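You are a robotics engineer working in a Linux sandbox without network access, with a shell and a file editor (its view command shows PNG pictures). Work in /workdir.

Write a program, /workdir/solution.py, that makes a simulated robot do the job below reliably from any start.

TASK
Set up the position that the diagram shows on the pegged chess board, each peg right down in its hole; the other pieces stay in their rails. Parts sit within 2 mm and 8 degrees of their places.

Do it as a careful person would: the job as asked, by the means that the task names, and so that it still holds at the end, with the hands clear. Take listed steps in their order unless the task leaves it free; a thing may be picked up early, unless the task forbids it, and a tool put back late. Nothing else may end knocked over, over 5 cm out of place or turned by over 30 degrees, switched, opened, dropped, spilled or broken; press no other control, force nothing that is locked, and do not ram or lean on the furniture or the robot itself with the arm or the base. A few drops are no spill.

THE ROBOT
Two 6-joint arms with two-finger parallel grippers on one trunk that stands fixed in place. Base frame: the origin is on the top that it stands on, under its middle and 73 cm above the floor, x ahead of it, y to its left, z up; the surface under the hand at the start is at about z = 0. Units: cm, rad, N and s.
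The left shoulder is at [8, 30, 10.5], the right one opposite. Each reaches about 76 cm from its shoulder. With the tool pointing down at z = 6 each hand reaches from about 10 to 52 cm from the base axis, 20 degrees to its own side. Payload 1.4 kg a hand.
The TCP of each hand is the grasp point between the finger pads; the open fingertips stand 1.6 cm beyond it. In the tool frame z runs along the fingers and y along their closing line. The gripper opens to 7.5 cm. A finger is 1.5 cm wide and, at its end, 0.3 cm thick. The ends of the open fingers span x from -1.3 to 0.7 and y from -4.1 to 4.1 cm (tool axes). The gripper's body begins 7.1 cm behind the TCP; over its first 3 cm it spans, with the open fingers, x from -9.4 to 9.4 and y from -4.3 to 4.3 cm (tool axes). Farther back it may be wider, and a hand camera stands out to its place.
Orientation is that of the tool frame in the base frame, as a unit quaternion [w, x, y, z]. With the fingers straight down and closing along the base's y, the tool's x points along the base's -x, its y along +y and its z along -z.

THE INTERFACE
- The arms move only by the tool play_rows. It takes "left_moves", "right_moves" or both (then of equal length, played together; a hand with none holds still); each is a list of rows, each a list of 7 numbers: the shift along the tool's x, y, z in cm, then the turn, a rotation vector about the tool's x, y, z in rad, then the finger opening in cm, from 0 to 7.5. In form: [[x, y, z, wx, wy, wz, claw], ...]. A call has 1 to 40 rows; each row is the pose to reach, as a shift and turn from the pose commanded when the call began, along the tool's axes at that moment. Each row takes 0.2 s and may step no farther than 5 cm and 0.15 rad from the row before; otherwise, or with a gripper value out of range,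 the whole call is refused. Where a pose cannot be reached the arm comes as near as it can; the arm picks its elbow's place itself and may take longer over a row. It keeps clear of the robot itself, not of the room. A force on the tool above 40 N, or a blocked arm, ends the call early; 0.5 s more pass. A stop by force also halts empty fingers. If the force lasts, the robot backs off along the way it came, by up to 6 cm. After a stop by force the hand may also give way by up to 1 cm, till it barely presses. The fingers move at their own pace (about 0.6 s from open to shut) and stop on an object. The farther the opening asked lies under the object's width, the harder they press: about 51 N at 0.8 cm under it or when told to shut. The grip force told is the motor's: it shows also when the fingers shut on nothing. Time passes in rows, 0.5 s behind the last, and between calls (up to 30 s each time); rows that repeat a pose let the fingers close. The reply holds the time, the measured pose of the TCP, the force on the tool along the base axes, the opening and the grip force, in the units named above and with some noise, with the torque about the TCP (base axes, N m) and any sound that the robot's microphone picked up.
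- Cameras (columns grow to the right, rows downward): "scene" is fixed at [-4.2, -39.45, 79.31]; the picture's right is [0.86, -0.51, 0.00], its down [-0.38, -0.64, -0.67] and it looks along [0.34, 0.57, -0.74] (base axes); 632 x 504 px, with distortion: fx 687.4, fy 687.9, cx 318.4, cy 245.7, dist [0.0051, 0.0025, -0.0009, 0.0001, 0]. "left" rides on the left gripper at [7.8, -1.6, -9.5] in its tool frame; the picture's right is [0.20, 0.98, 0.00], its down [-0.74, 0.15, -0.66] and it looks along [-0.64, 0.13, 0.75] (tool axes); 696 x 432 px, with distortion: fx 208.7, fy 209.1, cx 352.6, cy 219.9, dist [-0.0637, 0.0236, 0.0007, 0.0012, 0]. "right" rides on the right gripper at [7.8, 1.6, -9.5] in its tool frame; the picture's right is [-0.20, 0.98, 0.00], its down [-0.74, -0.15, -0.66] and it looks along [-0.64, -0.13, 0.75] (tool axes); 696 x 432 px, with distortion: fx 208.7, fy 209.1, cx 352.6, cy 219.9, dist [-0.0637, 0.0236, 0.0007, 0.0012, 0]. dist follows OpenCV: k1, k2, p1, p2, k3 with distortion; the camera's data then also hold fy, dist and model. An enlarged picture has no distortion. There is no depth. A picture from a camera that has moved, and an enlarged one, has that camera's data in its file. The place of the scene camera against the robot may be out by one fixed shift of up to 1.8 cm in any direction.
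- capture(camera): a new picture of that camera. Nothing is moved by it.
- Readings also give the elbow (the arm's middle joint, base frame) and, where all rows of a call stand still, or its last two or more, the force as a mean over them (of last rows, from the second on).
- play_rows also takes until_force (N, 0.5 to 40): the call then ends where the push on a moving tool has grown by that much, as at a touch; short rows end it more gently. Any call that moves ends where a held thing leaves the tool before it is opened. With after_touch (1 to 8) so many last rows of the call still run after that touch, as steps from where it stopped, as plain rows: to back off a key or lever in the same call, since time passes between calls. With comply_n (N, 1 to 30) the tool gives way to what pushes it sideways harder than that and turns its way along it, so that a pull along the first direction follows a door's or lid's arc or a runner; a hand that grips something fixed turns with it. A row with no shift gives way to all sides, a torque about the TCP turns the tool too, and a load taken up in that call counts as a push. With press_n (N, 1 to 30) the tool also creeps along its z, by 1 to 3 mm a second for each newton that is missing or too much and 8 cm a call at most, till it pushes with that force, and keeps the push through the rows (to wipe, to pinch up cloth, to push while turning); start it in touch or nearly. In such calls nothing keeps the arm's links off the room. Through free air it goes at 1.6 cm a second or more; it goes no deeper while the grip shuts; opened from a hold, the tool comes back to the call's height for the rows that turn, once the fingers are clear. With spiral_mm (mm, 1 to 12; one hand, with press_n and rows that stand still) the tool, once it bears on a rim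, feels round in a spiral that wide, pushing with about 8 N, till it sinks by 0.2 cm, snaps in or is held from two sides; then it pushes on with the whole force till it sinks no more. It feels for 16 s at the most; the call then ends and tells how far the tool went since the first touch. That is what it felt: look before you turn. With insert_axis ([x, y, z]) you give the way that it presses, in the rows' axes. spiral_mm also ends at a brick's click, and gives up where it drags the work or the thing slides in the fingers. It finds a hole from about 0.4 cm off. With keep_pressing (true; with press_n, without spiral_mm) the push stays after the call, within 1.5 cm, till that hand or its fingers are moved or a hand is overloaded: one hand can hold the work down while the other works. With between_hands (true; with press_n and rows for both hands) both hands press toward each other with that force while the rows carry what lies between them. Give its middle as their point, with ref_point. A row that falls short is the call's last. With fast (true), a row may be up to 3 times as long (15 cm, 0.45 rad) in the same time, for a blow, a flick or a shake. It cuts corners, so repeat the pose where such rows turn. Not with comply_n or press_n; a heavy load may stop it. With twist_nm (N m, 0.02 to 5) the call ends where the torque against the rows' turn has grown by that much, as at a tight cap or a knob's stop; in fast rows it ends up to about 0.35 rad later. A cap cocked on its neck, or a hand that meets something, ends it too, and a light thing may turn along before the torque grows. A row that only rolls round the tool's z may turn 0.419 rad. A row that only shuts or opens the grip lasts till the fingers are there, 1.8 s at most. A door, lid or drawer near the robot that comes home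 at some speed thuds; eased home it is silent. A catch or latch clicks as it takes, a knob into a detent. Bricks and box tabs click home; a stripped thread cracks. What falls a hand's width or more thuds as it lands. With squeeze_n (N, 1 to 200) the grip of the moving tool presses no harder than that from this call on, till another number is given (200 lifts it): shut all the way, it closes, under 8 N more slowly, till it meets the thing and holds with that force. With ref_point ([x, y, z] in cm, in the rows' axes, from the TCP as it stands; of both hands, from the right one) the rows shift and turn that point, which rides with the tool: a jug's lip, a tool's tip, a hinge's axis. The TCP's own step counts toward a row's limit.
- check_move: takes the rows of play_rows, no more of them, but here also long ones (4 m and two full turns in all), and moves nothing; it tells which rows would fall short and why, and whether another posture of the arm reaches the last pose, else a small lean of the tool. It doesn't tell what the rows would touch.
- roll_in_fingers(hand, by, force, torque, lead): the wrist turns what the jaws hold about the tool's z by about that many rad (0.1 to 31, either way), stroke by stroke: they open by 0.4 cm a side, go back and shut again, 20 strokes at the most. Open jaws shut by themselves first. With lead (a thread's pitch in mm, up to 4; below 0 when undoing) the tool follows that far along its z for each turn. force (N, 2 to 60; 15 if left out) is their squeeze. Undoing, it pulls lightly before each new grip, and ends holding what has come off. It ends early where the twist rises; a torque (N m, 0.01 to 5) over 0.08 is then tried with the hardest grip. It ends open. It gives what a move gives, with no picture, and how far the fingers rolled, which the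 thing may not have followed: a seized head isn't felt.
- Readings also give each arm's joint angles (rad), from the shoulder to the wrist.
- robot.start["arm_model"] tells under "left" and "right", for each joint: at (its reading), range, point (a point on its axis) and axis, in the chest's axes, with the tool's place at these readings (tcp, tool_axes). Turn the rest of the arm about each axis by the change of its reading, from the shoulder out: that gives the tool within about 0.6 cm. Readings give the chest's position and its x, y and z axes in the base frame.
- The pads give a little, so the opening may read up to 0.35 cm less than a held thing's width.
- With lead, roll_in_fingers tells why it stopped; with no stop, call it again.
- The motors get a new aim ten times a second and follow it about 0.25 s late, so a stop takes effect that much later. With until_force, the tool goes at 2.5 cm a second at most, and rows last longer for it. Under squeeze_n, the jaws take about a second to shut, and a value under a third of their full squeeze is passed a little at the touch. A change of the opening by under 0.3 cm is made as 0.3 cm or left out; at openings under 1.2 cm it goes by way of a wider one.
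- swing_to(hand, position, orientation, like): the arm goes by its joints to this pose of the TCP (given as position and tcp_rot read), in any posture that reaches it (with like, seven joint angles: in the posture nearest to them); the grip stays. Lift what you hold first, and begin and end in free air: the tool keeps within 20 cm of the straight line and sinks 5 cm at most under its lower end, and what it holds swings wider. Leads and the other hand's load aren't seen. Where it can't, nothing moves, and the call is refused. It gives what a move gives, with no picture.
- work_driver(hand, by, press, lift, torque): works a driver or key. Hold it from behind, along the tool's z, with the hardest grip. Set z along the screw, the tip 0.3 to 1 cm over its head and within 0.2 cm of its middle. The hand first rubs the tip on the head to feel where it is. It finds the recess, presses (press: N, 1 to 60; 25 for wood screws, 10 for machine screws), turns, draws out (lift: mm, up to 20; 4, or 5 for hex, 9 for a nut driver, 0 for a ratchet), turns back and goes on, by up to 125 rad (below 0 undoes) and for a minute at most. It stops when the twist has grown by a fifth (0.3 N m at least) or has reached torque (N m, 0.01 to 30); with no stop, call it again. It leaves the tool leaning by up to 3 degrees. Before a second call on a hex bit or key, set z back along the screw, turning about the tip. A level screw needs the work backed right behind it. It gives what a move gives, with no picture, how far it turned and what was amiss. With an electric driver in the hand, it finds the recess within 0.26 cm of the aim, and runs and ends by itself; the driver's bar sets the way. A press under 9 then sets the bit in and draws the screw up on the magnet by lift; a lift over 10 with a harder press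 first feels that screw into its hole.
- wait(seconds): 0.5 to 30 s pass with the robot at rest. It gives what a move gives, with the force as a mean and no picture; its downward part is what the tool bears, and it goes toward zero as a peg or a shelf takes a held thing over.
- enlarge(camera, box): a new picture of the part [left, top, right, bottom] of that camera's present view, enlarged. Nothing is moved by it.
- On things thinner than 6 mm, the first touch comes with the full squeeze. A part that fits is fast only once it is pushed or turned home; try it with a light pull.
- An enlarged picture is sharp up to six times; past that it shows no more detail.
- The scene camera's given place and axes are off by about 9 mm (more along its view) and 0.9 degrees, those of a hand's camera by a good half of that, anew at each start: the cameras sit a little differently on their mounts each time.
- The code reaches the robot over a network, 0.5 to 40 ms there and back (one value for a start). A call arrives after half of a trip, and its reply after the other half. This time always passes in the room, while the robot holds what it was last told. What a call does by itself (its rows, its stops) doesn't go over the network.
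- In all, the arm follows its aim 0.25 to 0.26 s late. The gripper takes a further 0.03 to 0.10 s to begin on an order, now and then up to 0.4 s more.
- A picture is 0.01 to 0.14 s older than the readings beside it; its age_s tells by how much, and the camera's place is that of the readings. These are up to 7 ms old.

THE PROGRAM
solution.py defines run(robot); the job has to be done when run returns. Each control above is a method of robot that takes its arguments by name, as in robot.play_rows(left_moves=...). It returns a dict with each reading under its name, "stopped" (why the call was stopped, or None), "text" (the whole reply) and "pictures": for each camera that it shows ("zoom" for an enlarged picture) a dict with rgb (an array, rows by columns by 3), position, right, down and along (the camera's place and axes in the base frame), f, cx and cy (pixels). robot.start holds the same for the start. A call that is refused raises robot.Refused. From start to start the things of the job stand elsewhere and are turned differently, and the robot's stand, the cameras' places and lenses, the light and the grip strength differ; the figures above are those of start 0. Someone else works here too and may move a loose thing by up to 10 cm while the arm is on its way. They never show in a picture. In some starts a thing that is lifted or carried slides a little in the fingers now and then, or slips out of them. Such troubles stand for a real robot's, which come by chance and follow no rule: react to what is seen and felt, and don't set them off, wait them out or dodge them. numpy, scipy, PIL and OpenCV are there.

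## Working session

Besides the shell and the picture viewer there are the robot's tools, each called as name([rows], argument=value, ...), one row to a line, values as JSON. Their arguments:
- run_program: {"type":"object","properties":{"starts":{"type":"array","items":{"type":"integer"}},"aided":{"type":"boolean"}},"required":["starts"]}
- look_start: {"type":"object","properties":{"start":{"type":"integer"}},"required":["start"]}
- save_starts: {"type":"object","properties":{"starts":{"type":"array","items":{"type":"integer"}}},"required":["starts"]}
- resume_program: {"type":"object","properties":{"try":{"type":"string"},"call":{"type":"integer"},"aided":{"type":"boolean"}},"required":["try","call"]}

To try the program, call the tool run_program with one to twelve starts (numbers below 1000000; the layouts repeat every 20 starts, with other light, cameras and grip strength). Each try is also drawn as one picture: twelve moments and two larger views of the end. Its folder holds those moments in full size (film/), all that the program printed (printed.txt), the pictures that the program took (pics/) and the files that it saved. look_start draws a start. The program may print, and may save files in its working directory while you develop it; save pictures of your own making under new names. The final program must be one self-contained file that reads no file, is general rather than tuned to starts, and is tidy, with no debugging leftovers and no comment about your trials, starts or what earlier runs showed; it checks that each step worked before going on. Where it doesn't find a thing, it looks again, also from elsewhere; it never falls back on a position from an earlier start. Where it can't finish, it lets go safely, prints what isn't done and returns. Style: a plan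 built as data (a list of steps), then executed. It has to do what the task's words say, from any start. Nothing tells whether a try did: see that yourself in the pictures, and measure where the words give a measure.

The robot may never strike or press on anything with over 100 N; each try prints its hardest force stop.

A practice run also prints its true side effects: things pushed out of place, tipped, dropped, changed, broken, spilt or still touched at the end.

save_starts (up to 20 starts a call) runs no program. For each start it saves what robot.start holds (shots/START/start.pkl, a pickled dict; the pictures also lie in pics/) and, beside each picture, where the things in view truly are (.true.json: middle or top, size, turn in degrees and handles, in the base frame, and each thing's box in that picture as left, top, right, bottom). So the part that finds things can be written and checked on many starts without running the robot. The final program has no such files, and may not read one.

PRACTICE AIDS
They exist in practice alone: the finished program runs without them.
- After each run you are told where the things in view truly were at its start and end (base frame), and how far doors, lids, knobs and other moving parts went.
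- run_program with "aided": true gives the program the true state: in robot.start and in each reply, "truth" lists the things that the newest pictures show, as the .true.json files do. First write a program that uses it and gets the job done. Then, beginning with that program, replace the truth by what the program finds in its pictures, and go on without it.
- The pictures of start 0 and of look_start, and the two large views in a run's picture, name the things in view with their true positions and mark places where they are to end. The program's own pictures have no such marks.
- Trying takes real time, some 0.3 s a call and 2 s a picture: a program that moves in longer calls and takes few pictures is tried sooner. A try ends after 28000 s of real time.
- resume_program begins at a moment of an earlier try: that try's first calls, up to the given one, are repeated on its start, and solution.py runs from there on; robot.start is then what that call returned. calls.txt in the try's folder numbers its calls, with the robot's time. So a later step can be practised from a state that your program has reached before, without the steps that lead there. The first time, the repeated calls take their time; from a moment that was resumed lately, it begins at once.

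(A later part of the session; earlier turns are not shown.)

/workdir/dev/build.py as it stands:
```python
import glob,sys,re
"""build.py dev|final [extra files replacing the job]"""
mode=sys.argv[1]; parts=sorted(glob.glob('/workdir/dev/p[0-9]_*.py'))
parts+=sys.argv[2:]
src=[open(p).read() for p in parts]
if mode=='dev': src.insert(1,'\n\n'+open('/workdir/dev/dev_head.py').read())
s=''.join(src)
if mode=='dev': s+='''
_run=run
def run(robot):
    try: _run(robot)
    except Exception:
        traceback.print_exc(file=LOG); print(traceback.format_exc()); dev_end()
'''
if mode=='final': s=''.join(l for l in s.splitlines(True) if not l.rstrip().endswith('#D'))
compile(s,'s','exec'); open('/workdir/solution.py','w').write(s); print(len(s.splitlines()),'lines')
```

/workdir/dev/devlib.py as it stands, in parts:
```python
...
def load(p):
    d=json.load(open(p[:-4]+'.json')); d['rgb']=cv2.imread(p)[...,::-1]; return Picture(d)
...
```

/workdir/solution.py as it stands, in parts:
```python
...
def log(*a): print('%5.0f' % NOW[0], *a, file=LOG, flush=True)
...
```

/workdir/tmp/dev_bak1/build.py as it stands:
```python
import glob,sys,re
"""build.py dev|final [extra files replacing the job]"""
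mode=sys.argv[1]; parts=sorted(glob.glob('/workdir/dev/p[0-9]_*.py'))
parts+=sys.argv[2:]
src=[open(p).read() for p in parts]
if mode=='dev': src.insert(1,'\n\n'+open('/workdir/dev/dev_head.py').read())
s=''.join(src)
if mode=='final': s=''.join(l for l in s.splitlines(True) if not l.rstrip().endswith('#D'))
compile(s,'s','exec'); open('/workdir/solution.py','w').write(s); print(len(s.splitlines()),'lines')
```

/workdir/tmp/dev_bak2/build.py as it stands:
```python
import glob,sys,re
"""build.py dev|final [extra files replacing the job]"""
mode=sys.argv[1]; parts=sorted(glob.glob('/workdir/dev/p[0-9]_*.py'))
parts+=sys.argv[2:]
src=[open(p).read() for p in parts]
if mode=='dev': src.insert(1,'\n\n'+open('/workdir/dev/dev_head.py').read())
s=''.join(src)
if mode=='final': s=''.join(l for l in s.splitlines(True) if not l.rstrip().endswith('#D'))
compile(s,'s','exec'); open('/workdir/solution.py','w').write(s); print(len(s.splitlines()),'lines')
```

run_program(starts=[132,120,123,124,127,121,129,128,133,135,130,137])

```text
start 132: the program ran to its end; ended at 310 s after 311 calls; force stops 0; side effects: none; picture: runs/022_start132/film.png
truly, at the start (base frame, cm): pegged chess board middle [36.7, -10.0, 2.1], turned -90.0 degrees; pegged white rook middle [25.2, 9.1, 4.5], turned -90.0 degrees; pegged white pawn middle [34.4, 9.1, 4.2], turned -90.0 degrees; pegged white king middle [39.0, 11.9, 5.6], turned -90.0 degrees; pegged white knight middle [48.2, 11.8, 4.8], turned -90.0 degrees; pegged black bishop middle [25.2, -31.9, 4.9], turned 90.0 degrees; pegged black king middle [34.4, -31.9, 5.6], turned 90.0 degrees; pegged black pawn middle [43.6, -31.9, 4.2], turned 90.0 degrees; pegged black knight middle [39.0, -29.0, 4.8],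 turned 90.0 degrees; peg rail middle [36.7, -30.5, 2.0], turned -90.0 degrees; pegged black queen middle [48.2, -29.1, 5.1], turned 90.0 degrees; pegged black rook middle [29.8, -29.1, 4.5], turned 90.0 degrees; pegged white queen middle [29.8, 11.9, 5.1], turned -90.0 degrees; peg rail middle [36.7, 10.5, 2.0], turned -90.0 degrees; pegged white bishop middle [43.6, 9.1, 4.9], turned -90.0 degrees; chess project board middle [37.2, -10.0, 0.5], turned -90.0 degrees
truly, at the end (base frame, cm): pegged chess board middle [36.7, -10.0, 2.1], turned -90.0 degrees; pegged white rook middle [26.2, -8.5, 4.7], turned -89.0 degrees; pegged white pawn middle [32.2, -2.5, 4.4], turned -91.0 degrees; pegged white king middle [29.2, -17.5, 5.8], turned -90.0 degrees; pegged white knight middle [35.2, -14.6, 5.0], turned -91.0 degrees; pegged black bishop middle [41.2, -11.5, 5.1], turned 90.0 degrees; pegged black king middle [44.2, -5.5, 5.8], turned 90.0 degrees; pegged black pawn middle [41.2, -17.5, 4.4], turned 90.0 degrees; pegged black rook middle [29.8, -29.1, 4.5], turned 90.0 degrees; pegged black knight middle [39.0, -29.0, 4.8], turned 90.0 degrees; peg rail middle [36.7, -30.5, 2.0], turned -90.0 degrees; pegged black queen middle [48.2, -29.1, 5.1], turned 90.0 degrees; pegged white queen middle [29.8, 11.9, 5.1], turned -90.0 degrees; peg rail middle [36.7, 10.5, 2.0], turned -90.0 degrees; pegged white bishop middle [43.6, 9.1, 4.9], turned -90.0 degrees; chess project board middle [37.2, -10.0, 0.5], turned -90.0 degrees
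The diagram shows: white pawn b3, black king c7, white rook d1, black bishop e6, white knight f4, white king g2, black pawn g6
The position is set up.

start 120: the program ran to its end; ended at 318 s after 310 calls; force stops 0; side effects: none; picture: runs/022_start120/film.png
truly, at the start (base frame, cm): pegged chess board middle [31.7, 10.0, 2.1], turned -90.0 degrees; pegged white rook middle [20.2, 29.1, 4.5], turned -90.0 degrees; pegged white pawn middle [29.4, 29.1, 4.2], turned -90.0 degrees; pegged white king middle [34.0, 31.9, 5.6], turned -90.0 degrees; pegged white knight middle [43.2, 31.8, 4.8], turned -90.0 degrees; pegged black bishop middle [20.2, -11.9, 4.9], turned 90.0 degrees; pegged black king middle [29.4, -11.9, 5.6], turned 90.0 degrees; pegged black pawn middle [38.6, -11.9, 4.2], turned 90.0 degrees; pegged white bishop middle [38.6, 29.1, 4.9], turned -90.0 degrees; peg rail middle [31.7, 30.5, 2.0], turned -90.0 degrees; pegged white queen middle [24.8, 31.9, 5.1], turned -90.0 degrees; pegged black queen middle [43.2, -9.1, 5.1], turned 90.0 degrees; pegged black knight middle [34.0, -9.0, 4.8], turned 90.0 degrees; peg rail middle [31.7, -10.5, 2.0], turned -90.0 degrees; chess project board middle [32.2, 10.0, 0.5], turned -90.0 degrees; pegged black rook middle [24.8, -9.1, 4.5], turned 90.0 degrees
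truly, at the end (base frame, cm): pegged chess board middle [31.7, 10.0, 2.1], turned -90.0 degrees; pegged white rook middle [21.2, 11.5, 4.7], turned -91.0 degrees; pegged white pawn middle [27.2, 17.5, 4.4], turned -90.0 degrees; pegged white king middle [24.2, 2.5, 5.8], turned -90.0 degrees; pegged white knight middle [30.2, 5.4, 5.0], turned -90.0 degrees; pegged black bishop middle [36.2, 8.5, 5.1], turned 91.0 degrees; pegged black king middle [39.2, 14.5, 5.8], turned 93.0 degrees; pegged black pawn middle [36.2, 2.5, 4.4], turned 91.0 degrees; pegged white queen middle [24.8, 31.9, 5.1], turned -90.0 degrees; pegged white bishop middle [38.6, 29.1, 4.9], turned -90.0 degrees; peg rail middle [31.7, 30.5, 2.0], turned -90.0 degrees; pegged black knight middle [34.0, -9.0, 4.8], turned 90.0 degrees; peg rail middle [31.7, -10.5, 2.0], turned -90.0 degrees; pegged black rook middle [24.8, -9.1, 4.5], turned 90.0 degrees; pegged black queen middle [43.2, -9.1, 5.1], turned 90.0 degrees; chess project board middle [32.2, 10.0, 0.5], turned -90.0 degrees
The diagram shows: white pawn b3, black king c7, white rook d1, black bishop e6, white knight f4, white king g2, black pawn g6
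The position is set up.

start 123: the program ran to its end; ended at 318 s after 321 calls; force stops 0; side effects: none; picture: runs/022_start123/film.png
truly, at the start (base frame, cm): pegged chess board middle [31.7, 10.0, 2.1], turned -90.0 degrees; pegged white rook middle [20.2, 29.1, 4.5], turned -90.0 degrees; pegged white pawn middle [29.4, 29.1, 4.2], turned -90.0 degrees; pegged white king middle [34.0, 31.9, 5.6], turned -90.0 degrees; pegged white knight middle [43.2, 31.8, 4.8], turned -90.0 degrees; pegged black bishop middle [20.2, -11.9, 4.9], turned 90.0 degrees; pegged black king middle [29.4, -11.9, 5.6], turned 90.0 degrees; pegged black pawn middle [38.6, -11.9, 4.2], turned 90.0 degrees; pegged white bishop middle [38.6, 29.1, 4.9], turned -90.0 degrees; peg rail middle [31.7, 30.5, 2.0], turned -90.0 degrees; pegged white queen middle [24.8, 31.9, 5.1], turned -90.0 degrees; pegged black queen middle [43.2, -9.1, 5.1], turned 90.0 degrees; pegged black knight middle [34.0, -9.0, 4.8], turned 90.0 degrees; peg rail middle [31.7, -10.5, 2.0], turned -90.0 degrees; chess project board middle [32.2, 10.0, 0.5], turned -90.0 degrees; pegged black rook middle [24.8, -9.1, 4.5], turned 90.0 degrees
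truly, at the end (base frame, cm): pegged chess board middle [31.7, 10.0, 2.1], turned -90.0 degrees; pegged white rook middle [21.2, 11.5, 4.7], turned -90.0 degrees; pegged white pawn middle [27.2, 17.5, 4.4], turned -90.0 degrees; pegged white king middle [24.2, 2.5, 5.8], turned -92.0 degrees; pegged white knight middle [30.2, 5.4, 5.0], turned -90.0 degrees; pegged black bishop middle [36.2, 8.5, 5.1], turned 90.0 degrees; pegged black king middle [39.2, 14.5, 5.8], turned 89.0 degrees; pegged black pawn middle [36.2, 2.5, 4.4], turned 90.0 degrees; pegged white queen middle [24.8, 31.9, 5.1], turned -90.0 degrees; pegged white bishop middle [38.6, 29.1, 4.9], turned -90.0 degrees; peg rail middle [31.7, 30.5, 2.0], turned -90.0 degrees; pegged black knight middle [34.0, -9.0, 4.8], turned 90.0 degrees; peg rail middle [31.7, -10.5, 2.0], turned -90.0 degrees; pegged black rook middle [24.8, -9.1, 4.5], turned 90.0 degrees; pegged black queen middle [43.2, -9.2, 5.1], turned 90.0 degrees; chess project board middle [32.2, 10.0, 0.5], turned -90.0 degrees
The diagram shows: white pawn b3, black king c7, white rook d1, black bishop e6, white knight f4, white king g2, black pawn g6
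The position is set up.

start 124: the program ran to its end; ended at 334 s after 335 calls; force stops 0; side effects: none; picture: runs/022_start124/film.png
truly, at the start (base frame, cm): pegged chess board middle [31.7, -5.0, 2.1], turned -90.0 degrees; pegged white rook middle [20.2, 14.1, 4.5], turned -90.0 degrees; pegged white pawn middle [29.4, 14.1, 4.2], turned -90.0 degrees; pegged white king middle [34.0, 16.9, 5.6], turned -90.0 degrees; pegged white knight middle [43.2, 16.8, 4.8], turned -90.0 degrees; pegged black bishop middle [20.2, -26.9, 4.9], turned 90.0 degrees; pegged black king middle [29.4, -26.9, 5.6], turned 90.0 degrees; pegged black pawn middle [38.6, -26.9, 4.2], turned 90.0 degrees; pegged black queen middle [43.2, -24.1, 5.1], turned 90.0 degrees; pegged black knight middle [34.0, -24.0, 4.8], turned 90.0 degrees; peg rail middle [31.7, -25.5, 2.0], turned -90.0 degrees; pegged white bishop middle [38.6, 14.1, 4.9], turned -90.0 degrees; pegged black rook middle [24.8, -24.1, 4.5], turned 90.0 degrees; peg rail middle [31.7, 15.5, 2.0], turned -90.0 degrees; pegged white queen middle [24.8, 16.9, 5.1], turned -90.0 degrees; chess project board middle [32.2, -5.0, 0.5], turned -90.0 degrees
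truly, at the end (base frame, cm): pegged chess board middle [31.7, -5.0, 2.1], turned -90.0 degrees; pegged white rook middle [21.2, -3.5, 4.7], turned -88.0 degrees; pegged white pawn middle [27.2, 2.5, 4.4], turned -90.0 degrees; pegged white king middle [24.2, -12.5, 5.8], turned -90.0 degrees; pegged white knight middle [30.2, -9.6, 5.0], turned -92.0 degrees; pegged black bishop middle [36.2, -6.5, 5.1], turned 90.0 degrees; pegged black king middle [39.2, -0.5, 5.8], turned 91.0 degrees; pegged black pawn middle [36.2, -12.5, 4.4], turned 90.0 degrees; pegged black knight middle [34.0, -24.0, 4.8], turned 90.0 degrees; peg rail middle [31.7, -25.5, 2.0], turned -90.0 degrees; pegged black rook middle [24.8, -24.1, 4.5], turned 90.0 degrees; pegged black queen middle [43.2, -24.1, 5.1], turned 90.0 degrees; pegged white queen middle [24.8, 16.9, 5.1], turned -90.0 degrees; peg rail middle [31.7, 15.5, 2.0], turned -90.0 degrees; pegged white bishop middle [38.6, 14.1, 4.9], turned -90.0 degrees; chess project board middle [32.2, -5.0, 0.5], turned -90.0 degrees
The diagram shows: white pawn b3, black king c7, white rook d1, black bishop e6, white knight f4, white king g2, black pawn g6
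The position is set up.

start 127: the program ran to its end; ended at 305 s after 294 calls; force stops 0; side effects: none; picture: runs/022_start127/film.png
truly, at the start (base frame, cm): pegged chess board middle [31.7, -5.0, 2.1], turned -90.0 degrees; pegged white rook middle [20.2, 14.1, 4.5], turned -90.0 degrees; pegged white pawn middle [29.4, 14.1, 4.2], turned -90.0 degrees; pegged white king middle [34.0, 16.9, 5.6], turned -90.0 degrees; pegged white knight middle [43.2, 16.8, 4.8], turned -90.0 degrees; pegged black bishop middle [20.2, -26.9, 4.9], turned 90.0 degrees; pegged black king middle [29.4, -26.9, 5.6], turned 90.0 degrees; pegged black pawn middle [38.6, -26.9, 4.2], turned 90.0 degrees; pegged black queen middle [43.2, -24.1, 5.1], turned 90.0 degrees; pegged black knight middle [34.0, -24.0, 4.8], turned 90.0 degrees; peg rail middle [31.7, -25.5, 2.0], turned -90.0 degrees; pegged white bishop middle [38.6, 14.1, 4.9], turned -90.0 degrees; pegged black rook middle [24.8, -24.1, 4.5], turned 90.0 degrees; peg rail middle [31.7, 15.5, 2.0], turned -90.0 degrees; pegged white queen middle [24.8, 16.9, 5.1], turned -90.0 degrees; chess project board middle [32.2, -5.0, 0.5], turned -90.0 degrees
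truly, at the end (base frame, cm): pegged chess board middle [31.7, -5.0, 2.1], turned -90.0 degrees; pegged white rook middle [21.2, -3.5, 4.7], turned -88.0 degrees; pegged white pawn middle [27.2, 2.5, 4.4], turned -91.0 degrees; pegged white king middle [24.2, -12.5, 5.8], turned -89.0 degrees; pegged white knight middle [30.2, -9.6, 5.0], turned -90.0 degrees; pegged black bishop middle [36.2, -6.5, 5.1], turned 90.0 degrees; pegged black king middle [39.2, -0.5, 5.8], turned 90.0 degrees; pegged black pawn middle [36.2, -12.5, 4.4], turned 90.0 degrees; pegged black knight middle [34.0, -24.0, 4.8], turned 90.0 degrees; peg rail middle [31.7, -25.5, 2.0], turned -90.0 degrees; pegged black rook middle [24.8, -24.1, 4.5], turned 90.0 degrees; pegged black queen middle [43.2, -24.1, 5.1], turned 90.0 degrees; pegged white queen middle [24.8, 16.9, 5.1], turned -90.0 degrees; peg rail middle [31.7, 15.5, 2.0], turned -90.0 degrees; pegged white bishop middle [38.6, 14.1, 4.9], turned -90.0 degrees; chess project board middle [32.2, -5.0, 0.5], turned -90.0 degrees
The diagram shows: white pawn b3, black king c7, white rook d1, black bishop e6, white knight f4, white king g2, black pawn g6
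The position is set up.

start 121: the program ran to its end; ended at 303 s after 291 calls; force stops 0; side effects: none; picture: runs/022_start121/film.png
truly, at the start (base frame, cm): pegged chess board middle [36.7, -5.0, 2.1], turned -90.0 degrees; pegged white rook middle [25.2, 14.1, 4.5], turned -90.0 degrees; pegged white pawn middle [34.4, 14.1, 4.2], turned -90.0 degrees; pegged white king middle [39.0, 16.9, 5.6], turned -90.0 degrees; pegged white knight middle [48.2, 16.8, 4.8], turned -90.0 degrees; pegged black bishop middle [25.2, -26.9, 4.9], turned 90.0 degrees; pegged black king middle [34.4, -26.9, 5.6], turned 90.0 degrees; pegged black pawn middle [43.6, -26.9, 4.2], turned 90.0 degrees; pegged black knight middle [39.0, -24.0, 4.8], turned 90.0 degrees; peg rail middle [36.7, -25.5, 2.0], turned -90.0 degrees; pegged black queen middle [48.2, -24.1, 5.1], turned 90.0 degrees; pegged black rook middle [29.8, -24.1, 4.5], turned 90.0 degrees; peg rail middle [36.7, 15.5, 2.0], turned -90.0 degrees; pegged white queen middle [29.8, 16.9, 5.1], turned -90.0 degrees; pegged white bishop middle [43.6, 14.1, 4.9], turned -90.0 degrees; chess project board middle [37.2, -5.0, 0.5], turned -90.0 degrees
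truly, at the end (base frame, cm): pegged chess board middle [36.7, -5.0, 2.1], turned -90.0 degrees; pegged white rook middle [26.2, -3.5, 4.7], turned -88.0 degrees; pegged white pawn middle [32.2, 2.5, 4.4], turned -91.0 degrees; pegged white king middle [29.2, -12.5, 5.8], turned -90.0 degrees; pegged white knight middle [35.2, -9.6, 5.0], turned -90.0 degrees; pegged black bishop middle [41.2, -6.5, 5.1], turned 90.0 degrees; pegged black king middle [44.2, -0.5, 5.8], turned 89.0 degrees; pegged black pawn middle [41.2, -12.5, 4.4], turned 90.0 degrees; pegged black rook middle [29.8, -24.1, 4.5], turned 90.0 degrees; pegged black knight middle [39.0, -24.0, 4.8], turned 90.0 degrees; peg rail middle [36.7, -25.5, 2.0], turned -90.0 degrees; pegged black queen middle [48.2, -24.1, 5.1], turned 90.0 degrees; pegged white queen middle [29.8, 16.9, 5.1], turned -90.0 degrees; peg rail middle [36.7, 15.5, 2.0], turned -90.0 degrees; pegged white bishop middle [43.6, 14.1, 4.9], turned -90.0 degrees; chess project board middle [37.2, -5.0, 0.5], turned -90.0 degrees
The diagram shows: white pawn b3, black king c7, white rook d1, black bishop e6, white knight f4, white king g2, black pawn g6
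The position is set up.

start 129: the program ran to its end; ended at 318 s after 303 calls; force stops 0; side effects: none; picture: runs/022_start129/film.png
truly, at the start (base frame, cm): pegged chess board middle [36.7, -5.0, 2.1], turned -90.0 degrees; pegged white rook middle [25.2, 14.1, 4.5], turned -90.0 degrees; pegged white pawn middle [34.4, 14.1, 4.2], turned -90.0 degrees; pegged white king middle [39.0, 16.9, 5.6], turned -90.0 degrees; pegged white knight middle [48.2, 16.8, 4.8], turned -90.0 degrees; pegged black bishop middle [25.2, -26.9, 4.9], turned 90.0 degrees; pegged black king middle [34.4, -26.9, 5.6], turned 90.0 degrees; pegged black pawn middle [43.6, -26.9, 4.2], turned 90.0 degrees; pegged black knight middle [39.0, -24.0, 4.8], turned 90.0 degrees; peg rail middle [36.7, -25.5, 2.0], turned -90.0 degrees; pegged black queen middle [48.2, -24.1, 5.1], turned 90.0 degrees; pegged black rook middle [29.8, -24.1, 4.5], turned 90.0 degrees; peg rail middle [36.7, 15.5, 2.0], turned -90.0 degrees; pegged white queen middle [29.8, 16.9, 5.1], turned -90.0 degrees; pegged white bishop middle [43.6, 14.1, 4.9], turned -90.0 degrees; chess project board middle [37.2, -5.0, 0.5], turned -90.0 degrees
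truly, at the end (base frame, cm): pegged chess board middle [36.7, -5.0, 2.1], turned -90.0 degrees; pegged white rook middle [26.2, -3.5, 4.7], turned -90.0 degrees; pegged white pawn middle [32.2, 2.5, 4.4], turned -91.0 degrees; pegged white king middle [29.2, -12.5, 5.8], turned -88.0 degrees; pegged white knight middle [35.2, -9.6, 5.0], turned -90.0 degrees; pegged black bishop middle [41.2, -6.5, 5.1], turned 91.0 degrees; pegged black king middle [44.2, -0.5, 5.8], turned 90.0 degrees; pegged black pawn middle [41.2, -12.5, 4.4], turned 90.0 degrees; pegged black rook middle [29.8, -24.1, 4.5], turned 90.0 degrees; pegged black knight middle [39.0, -24.0, 4.8], turned 90.0 degrees; peg rail middle [36.7, -25.5, 2.0], turned -90.0 degrees; pegged black queen middle [48.2, -24.1, 5.1], turned 90.0 degrees; pegged white queen middle [29.8, 16.9, 5.1], turned -90.0 degrees; peg rail middle [36.7, 15.5, 2.0], turned -90.0 degrees; pegged white bishop middle [43.6, 14.1, 4.9], turned -90.0 degrees; chess project board middle [37.2, -5.0, 0.5], turned -90.0 degrees
The diagram shows: white pawn b3, black king c7, white rook d1, black bishop e6, white knight f4, white king g2, black pawn g6
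The position is set up.

start 128: the program ran to its end; ended at 327 s after 328 calls; force stops 0; side effects: none; picture: runs/022_start128/film.png
truly, at the start (base frame, cm): pegged chess board middle [36.7, 5.0, 2.1], turned -90.0 degrees; pegged white rook middle [25.2, 24.1, 4.5], turned -90.0 degrees; pegged white pawn middle [34.4, 24.1, 4.2], turned -90.0 degrees; pegged white king middle [39.0, 26.9, 5.6], turned -90.0 degrees; pegged white knight middle [48.2, 26.8, 4.8], turned -90.0 degrees; pegged black king middle [34.4, -16.9, 5.6], turned 90.0 degrees; pegged black pawn middle [43.6, -16.9, 4.2], turned 90.0 degrees; pegged white bishop middle [43.6, 24.1, 4.9], turned -90.0 degrees; peg rail middle [36.7, 25.5, 2.0], turned -90.0 degrees; pegged white queen middle [29.8, 26.9, 5.1], turned -90.0 degrees; pegged black knight middle [39.0, -14.0, 4.8], turned 90.0 degrees; peg rail middle [36.7, -15.5, 2.0], turned -90.0 degrees; pegged black queen middle [48.2, -14.1, 5.1], turned 90.0 degrees; pegged black rook middle [29.8, -14.1, 4.5], turned 90.0 degrees; chess project board middle [37.2, 5.0, 0.5], turned -90.0 degrees; chess diagram middle [65.3, 6.7, 13.3], turned -90.0 degrees
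truly, at the end (base frame, cm): pegged chess board middle [36.7, 5.0, 2.1], turned -90.0 degrees; pegged white rook middle [26.2, 6.5, 4.7], turned -90.0 degrees; pegged white pawn middle [32.2, 12.5, 4.4], turned -90.0 degrees; pegged white king middle [29.2, -2.5, 5.8], turned -89.0 degrees; pegged white knight middle [35.2, 0.4, 5.0], turned -90.0 degrees; pegged black bishop middle [41.2, 3.5, 5.1], turned 92.0 degrees; pegged black king middle [44.2, 9.5, 5.8], turned 88.0 degrees; pegged black pawn middle [41.2, -2.5, 4.4], turned 90.0 degrees; pegged white queen middle [29.8, 26.9, 5.1], turned -90.0 degrees; peg rail middle [36.7, 25.5, 2.0], turned -90.0 degrees; pegged white bishop middle [43.6, 24.1, 4.9], turned -90.0 degrees; pegged black rook middle [29.8, -14.1, 4.5], turned 90.0 degrees; pegged black knight middle [39.0, -14.0, 4.8], turned 90.0 degrees; peg rail middle [36.7, -15.5, 2.0], turned -90.0 degrees; pegged black queen middle [48.2, -14.1, 5.1], turned 90.0 degrees; chess project board middle [37.2, 5.0, 0.5], turned -90.0 degrees
The diagram shows: white pawn b3, black king c7, white rook d1, black bishop e6, white knight f4, white king g2, black pawn g6
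The position is set up.

start 133: the program ran to its end; ended at 336 s after 332 calls; force stops 0; side effects: none; picture: runs/022_start133/film.png
truly, at the start (base frame, cm): pegged chess board middle [36.7, 5.0, 2.1], turned -90.0 degrees; pegged white rook middle [25.2, 24.1, 4.5], turned -90.0 degrees; pegged white pawn middle [34.4, 24.1, 4.2], turned -90.0 degrees; pegged white king middle [39.0, 26.9, 5.6], turned -90.0 degrees; pegged white knight middle [48.2, 26.8, 4.8], turned -90.0 degrees; pegged black bishop middle [25.2, -16.9, 4.9], turned 90.0 degrees; pegged black king middle [34.4, -16.9, 5.6], turned 90.0 degrees; pegged black pawn middle [43.6, -16.9, 4.2], turned 90.0 degrees; pegged white bishop middle [43.6, 24.1, 4.9], turned -90.0 degrees; peg rail middle [36.7, 25.5, 2.0], turned -90.0 degrees; pegged white queen middle [29.8, 26.9, 5.1], turned -90.0 degrees; pegged black knight middle [39.0, -14.0, 4.8], turned 90.0 degrees; peg rail middle [36.7, -15.5, 2.0], turned -90.0 degrees; pegged black queen middle [48.2, -14.1, 5.1], turned 90.0 degrees; pegged black rook middle [29.8, -14.1, 4.5], turned 90.0 degrees; chess project board middle [37.2, 5.0, 0.5], turned -90.0 degrees
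truly, at the end (base frame, cm): pegged chess board middle [36.7, 5.0, 2.1], turned -90.0 degrees; pegged white rook middle [26.2, 6.5, 4.7], turned -88.0 degrees; pegged white pawn middle [32.2, 12.5, 4.4], turned -90.0 degrees; pegged white king middle [29.2, -2.5, 5.8], turned -91.0 degrees; pegged white knight middle [35.2, 0.4, 5.0], turned -90.0 degrees; pegged black bishop middle [41.2, 3.5, 5.1], turned 90.0 degrees; pegged black king middle [44.2, 9.5, 5.8], turned 90.0 degrees; pegged black pawn middle [41.2, -2.5, 4.4], turned 90.0 degrees; pegged white queen middle [29.8, 26.9, 5.1], turned -90.0 degrees; peg rail middle [36.7, 25.5, 2.0], turned -90.0 degrees; pegged white bishop middle [43.6, 24.1, 4.9], turned -90.0 degrees; pegged black rook middle [29.8, -14.1, 4.5], turned 90.0 degrees; pegged black knight middle [39.0, -14.0, 4.8], turned 90.0 degrees; peg rail middle [36.7, -15.5, 2.0], turned -90.0 degrees; pegged black queen middle [48.2, -14.1, 5.1], turned 90.0 degrees; chess project board middle [37.2, 5.0, 0.5], turned -90.0 degrees
The diagram shows: white pawn b3, black king c7, white rook d1, black bishop e6, white knight f4, white king g2, black pawn g6
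The position is set up.

start 135: the program ran to its end; ended at 317 s after 310 calls; force stops 0; side effects: none; picture: runs/022_start135/film.png
truly, at the start (base frame, cm): pegged chess board middle [36.7, 5.0, 2.1], turned -90.0 degrees; pegged white rook middle [25.2, 24.1, 4.5], turned -90.0 degrees; pegged white pawn middle [34.4, 24.1, 4.2], turned -90.0 degrees; pegged white king middle [39.0, 26.9, 5.6], turned -90.0 degrees; pegged white knight middle [48.2, 26.8, 4.8], turned -90.0 degrees; pegged black bishop middle [25.2, -16.9, 4.9], turned 90.0 degrees; pegged black king middle [34.4, -16.9, 5.6], turned 90.0 degrees; pegged black pawn middle [43.6, -16.9, 4.2], turned 90.0 degrees; pegged white bishop middle [43.6, 24.1, 4.9], turned -90.0 degrees; peg rail middle [36.7, 25.5, 2.0], turned -90.0 degrees; pegged white queen middle [29.8, 26.9, 5.1], turned -90.0 degrees; pegged black knight middle [39.0, -14.0, 4.8], turned 90.0 degrees; peg rail middle [36.7, -15.5, 2.0], turned -90.0 degrees; pegged black queen middle [48.2, -14.1, 5.1], turned 90.0 degrees; pegged black rook middle [29.8, -14.1, 4.5], turned 90.0 degrees; chess project board middle [37.2, 5.0, 0.5], turned -90.0 degrees
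truly, at the end (base frame, cm): pegged chess board middle [36.7, 5.0, 2.1], turned -90.0 degrees; pegged white rook middle [26.2, 6.5, 4.7], turned -89.0 degrees; pegged white pawn middle [32.2, 12.5, 4.4], turned -91.0 degrees; pegged white king middle [29.2, -2.5, 5.8], turned -89.0 degrees; pegged white knight middle [35.2, 0.4, 5.0], turned -90.0 degrees; pegged black bishop middle [41.2, 3.5, 5.1], turned 90.0 degrees; pegged black king middle [44.2, 9.5, 5.8], turned 90.0 degrees; pegged black pawn middle [41.2, -2.5, 4.4], turned 90.0 degrees; pegged white queen middle [29.8, 26.9, 5.1], turned -90.0 degrees; peg rail middle [36.7, 25.5, 2.0], turned -90.0 degrees; pegged white bishop middle [43.6, 24.1, 4.9], turned -90.0 degrees; pegged black rook middle [29.8, -14.1, 4.5], turned 90.0 degrees; pegged black knight middle [39.0, -14.0, 4.8], turned 90.0 degrees; peg rail middle [36.7, -15.5, 2.0], turned -90.0 degrees; pegged black queen middle [48.2, -14.1, 5.1], turned 90.0 degrees; chess project board middle [37.2, 5.0, 0.5], turned -90.0 degrees
The diagram shows: white pawn b3, black king c7, white rook d1, black bishop e6, white knight f4, white king g2, black pawn g6
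The position is set up.

start 130: the program ran to its end; ended at 304 s after 298 calls; force stops 0; side effects: none; picture: runs/022_start130/film.png
truly, at the start (base frame, cm): pegged chess board middle [36.7, 0.0, 2.1], turned -90.0 degrees; pegged white rook middle [25.2, 19.1, 4.5], turned -90.0 degrees; pegged white pawn middle [34.4, 19.1, 4.2], turned -90.0 degrees; pegged white king middle [39.0, 21.9, 5.6], turned -90.0 degrees; pegged white knight middle [48.2, 21.8, 4.8], turned -90.0 degrees; pegged black bishop middle [25.2, -21.9, 4.9], turned 90.0 degrees; pegged black king middle [34.4, -21.9, 5.6], turned 90.0 degrees; pegged black pawn middle [43.6, -21.9, 4.2], turned 90.0 degrees; pegged black knight middle [39.0, -19.0, 4.8], turned 90.0 degrees; pegged white bishop middle [43.6, 19.1, 4.9], turned -90.0 degrees; peg rail middle [36.7, 20.5, 2.0], turned -90.0 degrees; peg rail middle [36.7, -20.5, 2.0], turned -90.0 degrees; pegged white queen middle [29.8, 21.9, 5.1], turned -90.0 degrees; pegged black queen middle [48.2, -19.1, 5.1], turned 90.0 degrees; pegged black rook middle [29.8, -19.1, 4.5], turned 90.0 degrees; chess project board middle [37.2, 0.0, 0.5], turned -90.0 degrees
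truly, at the end (base frame, cm): pegged chess board middle [36.7, 0.0, 2.1], turned -90.0 degrees; pegged white rook middle [26.2, 1.5, 4.7], turned -89.0 degrees; pegged white pawn middle [32.2, 7.5, 4.4], turned -90.0 degrees; pegged white king middle [29.2, -7.5, 5.8], turned -89.0 degrees; pegged white knight middle [35.2, -4.6, 5.0], turned -91.0 degrees; pegged black bishop middle [41.2, -1.5, 5.1], turned 91.0 degrees; pegged black king middle [44.2, 4.5, 5.8], turned 90.0 degrees; pegged black pawn middle [41.2, -7.5, 4.4], turned 90.0 degrees; pegged white queen middle [29.8, 21.9, 5.1], turned -90.0 degrees; pegged black rook middle [29.8, -19.1, 4.5], turned 90.0 degrees; pegged black knight middle [39.0, -19.0, 4.8], turned 90.0 degrees; peg rail middle [36.7, -20.5, 2.0], turned -90.0 degrees; peg rail middle [36.7, 20.5, 2.0], turned -90.0 degrees; pegged white bishop middle [43.6, 19.1, 4.9], turned -90.0 degrees; pegged black queen middle [48.2, -19.1, 5.1], turned 90.0 degrees
The diagram shows: white pawn b3, black king c7, white rook d1, black bishop e6, white knight f4, white king g2, black pawn g6
The position is set up.

start 137: the program ran to its end; ended at 333 s after 323 calls; force stops 0; side effects: none; picture: runs/022_start137/film.png
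truly, at the start (base frame, cm): pegged chess board middle [36.7, 0.0, 2.1], turned -90.0 degrees; pegged white rook middle [25.2, 19.1, 4.5], turned -90.0 degrees; pegged white pawn middle [34.4, 19.1, 4.2], turned -90.0 degrees; pegged white king middle [39.0, 21.9, 5.6], turned -90.0 degrees; pegged white knight middle [48.2, 21.8, 4.8], turned -90.0 degrees; pegged black king middle [34.4, -21.9, 5.6], turned 90.0 degrees; pegged black pawn middle [43.6, -21.9, 4.2], turned 90.0 degrees; pegged black knight middle [39.0, -19.0, 4.8], turned 90.0 degrees; pegged white bishop middle [43.6, 19.1, 4.9], turned -90.0 degrees; peg rail middle [36.7, 20.5, 2.0], turned -90.0 degrees; peg rail middle [36.7, -20.5, 2.0], turned -90.0 degrees; pegged white queen middle [29.8, 21.9, 5.1], turned -90.0 degrees; pegged black queen middle [48.2, -19.1, 5.1], turned 90.0 degrees; pegged black rook middle [29.8, -19.1, 4.5], turned 90.0 degrees; chess project board middle [37.2, 0.0, 0.5], turned -90.0 degrees; chess diagram middle [64.5, 0.0, 13.3], turned -90.0 degrees
truly, at the end (base frame, cm): pegged chess board middle [36.7, 0.0, 2.1], turned -90.0 degrees; pegged white rook middle [26.2, 1.5, 4.7], turned -90.0 degrees; pegged white pawn middle [32.2, 7.5, 4.4], turned -91.0 degrees; pegged white king middle [29.2, -7.5, 5.8], turned -91.0 degrees; pegged white knight middle [35.2, -4.6, 5.0], turned -90.0 degrees; pegged black bishop middle [41.2, -1.5, 5.1], turned 91.0 degrees; pegged black king middle [44.2, 4.5, 5.8], turned 89.0 degrees; pegged black pawn middle [41.2, -7.5, 4.4], turned 90.0 degrees; pegged white queen middle [29.8, 21.9, 5.1], turned -90.0 degrees; pegged black rook middle [29.8, -19.1, 4.5], turned 90.0 degrees; peg rail middle [36.7, 20.5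, 2.0], turned -90.0 degrees; pegged black knight middle [39.0, -19.0, 4.8], turned 90.0 degrees; peg rail middle [36.7, -20.5, 2.0], turned -90.0 degrees; pegged white bishop middle [43.6, 19.1, 4.9], turned -90.0 degrees; pegged black queen middle [48.2, -19.1, 5.1], turned 90.0 degrees; chess project board middle [37.2, 0.0, 0.5], turned -90.0 degrees
The diagram shows: white pawn b3, black king c7, white rook d1, black bishop e6, white knight f4, white king g2, black pawn g6
The position is set up.
```

```bash
cd /workdir/runs; for d in 022_*; do echo "$d $(grep -h "TROUBLE\|MISSED\|SLID\|doubtful \['\|!!" $d/log.txt | cut -c1-60 | tr '\n' ';') presses>3: $(grep -c 'pressed \(7\|8\|14\|16\)' $d/log.txt) relays: $(( $(grep -c 'STEP pick' $d/log.txt) - 7 ))"; done
python - <<'EOF'
import glob,re,numpy as np,pickle
L=[l for f in glob.glob('/workdir/runs/022_*/log.txt') for l in open(f)]
def st(n,v): print(n,len(v),np.percentile(v,[0,2,50,98,100]).round(2))
st('released height',[float(l.split()[-1]) for l in L if 'released' in l])
st('held support',[float(re.search(r'held (\S+)',l)[1]) for l in L if '  held ' in l])
st('measure support',[float(re.search(r'support (\S+)',l)[1]) for l in L if '  measure ' in l])
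st('crossings',[int(l.split()[-1].replace('None','0')) for l in L if ' crossings ' in l])
st('tilt',[float(l.split()[-1]) for l in L if '  height ' in l])
st('height',[float(l.split()[2]) for l in L if '  height ' in l])
F=[np.linalg.norm(j[4]) for f in glob.glob('/workdir/runs/022_*/rec.pkl') for j in pickle.load(open(f,'rb'))['joints']]
st('force',F)
EOF
cd /workdir/dev && cp -r /workdir/dev /workdir/tmp/dev_bak3 && python build.py final && cp /workdir/solution.py /workdir/tmp/final_v1.py && python -m pyflakes /workdir/solution.py; grep -n "log(\|dev_\|#D\|open(" /workdir/solution.py; awk 'length>120{print FILENAME": "FNR": "length}' /workdir/solution.py
```

```text
022_start120   236     SLID; presses>3: 2 relays: 0
022_start121  presses>3: 0 relays: 0
022_start123  presses>3: 0 relays: 0
022_start124   211     SLID; presses>3: 1 relays: 0
022_start127  presses>3: 0 relays: 0
022_start128  presses>3: 0 relays: 0
022_start129  presses>3: 0 relays: 0
022_start130  presses>3: 0 relays: 0
022_start132  presses>3: 0 relays: 0
022_start133  presses>3: 1 relays: 0
022_start135  presses>3: 0 relays: 0
022_start137  presses>3: 2 relays: 0
released height 84 [-0.04 -0.03  0.    0.03  0.05]
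held support 441 [0.48 0.67 0.81 0.89 0.9 ]
measure support 357 [0.56 0.67 0.82 0.9  0.91]
crossings 735 [ 0.  8. 29. 46. 48.]
tilt 90 [ 0.1   0.18  0.65  5.34 28.7 ]
height 90 [-0.03 -0.02  0.05  0.96  1.09]
force 1830 [ 0.14  0.86  3.07  8.6  17.15]
1388 lines
/workdir/solution.py: 162: 124
/workdir/solution.py: 163: 126
/workdir/solution.py: 166: 121
/workdir/solution.py: 327: 122
/workdir/solution.py: 525: 122
/workdir/solution.py: 567: 122
/workdir/solution.py: 635: 121
/workdir/solution.py: 817: 122
/workdir/solution.py: 972: 122
python3.13: No module named pyflakes
```

View /workdir/runs/022_start123/film.png

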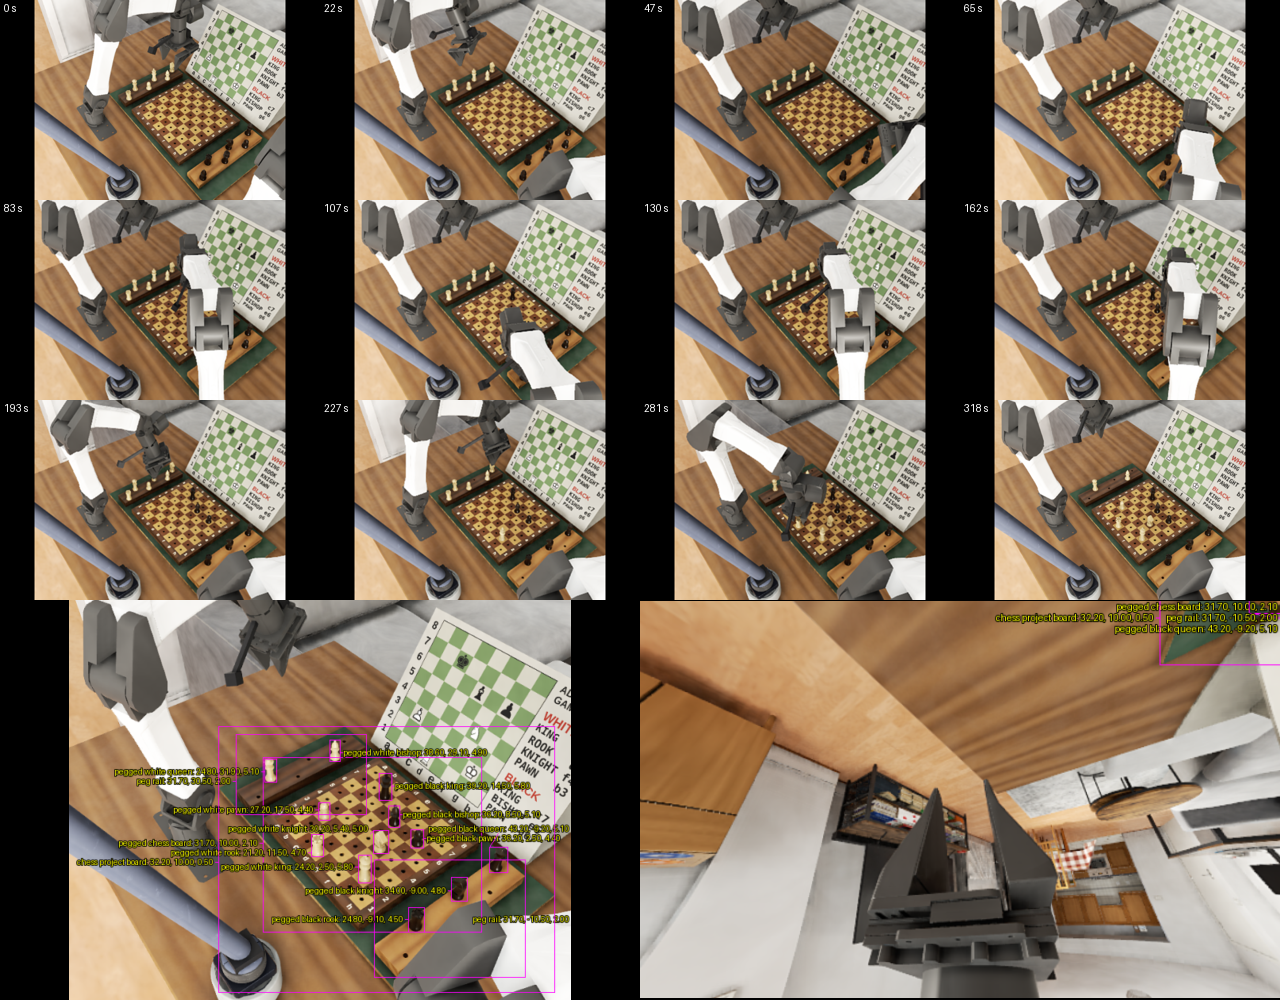

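```bash
cd /workdir/runs && grep -B9 -A16 "SLID" 022_start120/log.txt | grep -v "crossings\|settle\|look" | cut -c1-150; echo; grep -B6 -A14 "SLID" 022_start124/log.txt | grep -v "crossings\|settle\|look" | cut -c1-150; grep plan 022_start123/log.txt | head -3
```

```text
  230     held 0.57 2.6 [ 0.05 -0.25  0.06] [ 0.28 -0.5   5.77] slid 0.56 2.4 [ 0.05 -0.23 -0.5 ] [ 0.29 -0.39  5.83] w 2.32
  230     height 1.09 [ 0.62 -0.23  0.62] tilt 5.5
  232     lowered [ 0.64 -0.16  0.48] [ 1.8 -2.2  5.4]
  234     pressed 7 [ 0.96 -0.29  0.22] [-0.32 -1.82 -0.25] [ 1.2 -1.   9.1]
  236     held 0.48 1.5 [-0.07  0.02 -0.01] [-0.1   0.76 -3.94] slid 0.79 4.7 [-0.39  0.43  0.05] [ -0.35  29.12 -10.88] w 2.32
  236     SLID
  236     height 0.74 [-0.19  0.17  0.93] tilt 28.7
  239     lowered [ 0.07 -0.04  0.18] [ 3.  -1.8  1.4]
  243     pressed 14 [-0.28  0.44 -0.49] [-0.09  0.55  0.97] [ 3.1 -1.  10.7]
  246     held 0.71 3.8 [ 0.03 -0.    0.06] [ 0.38 -3.68 -0.17] slid 0.72 3.9 [ 0.04 -0.    0.07] [ 0.54 -4.81 -0.03] w 2.32
  246     height 0.06 [-0.27  0.09  0.11] tilt 3.8
  246 STEP release left the white knight f4
  248     measure the white knight support 0.75 E 5.1 at [-1.5  -4.49  0.  ] off [-0.    0.01  0.  ] [0.18 0.27 0.12]
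  248   released the white knight height 0.00
  248 STEP pick left the white rook d1
  253     measure the white rook support 0.84 E 7.1 at [-11.49  19.07  -0.12] off [ 0.01 -0.03  0.08] [-0.01 -0.02 -0.01]

  206     peg miss [ 0.   -0.07 -0.03]
  208     lowered [0.05 0.03 0.74] [-1.3  2.   3.5]
  210     pressed 3 [ 0.2  -0.27 -0.04] [ 0.43 -0.69  0.05] [-1.5  2.2  3.5]
  211     held 0.63 3.6 [ 0.05 -0.02 -0.04] [ 0.09 -0.81 -0.07] slid 0.77 5.4 [-0.21  0.   -0.09] [ 0.44  6.06 -0.94] w 1.72
  211     SLID
  211     height 0.28 [ 0.01 -0.01  0.27] tilt 5.3
  213     lowered [-0.08 -0.07  0.11] [ 1.9 -5.2  3.5]
  216     pressed 7 [-0.14 -0.01 -0.05] [ 0.06 -0.17 -0.09] [-0.2  0.9  8.1]
  217     held 0.76 5.3 [0.   0.   0.02] [-0.01 -0.43 -0.1 ] slid 0.77 5.4 [-0.01  0.02  0.08] [ 0.1   0.56 -0.36] w 1.72
  217     height 0.10 [-0.01 -0.01  0.1 ] tilt 0.7
  217 STEP release left the white king g2
  219     measure the white king support 0.78 E 8.4 at [-7.51 -7.52  0.03] off [-0.01 -0.02  0.03] [ 0.4   0.68 -0.47]
  219   released the white king height 0.03
  219 STEP pick left the white knight f4
   45 plan the black king right c7 cost 2.7 lean 35 [30. 30.]
   45 plan the black bishop right e6 cost 1.5 lean 28 [0. 0.]
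   45 plan the black pawn right g6 cost 0.8 lean 22 [45. 45.]
```

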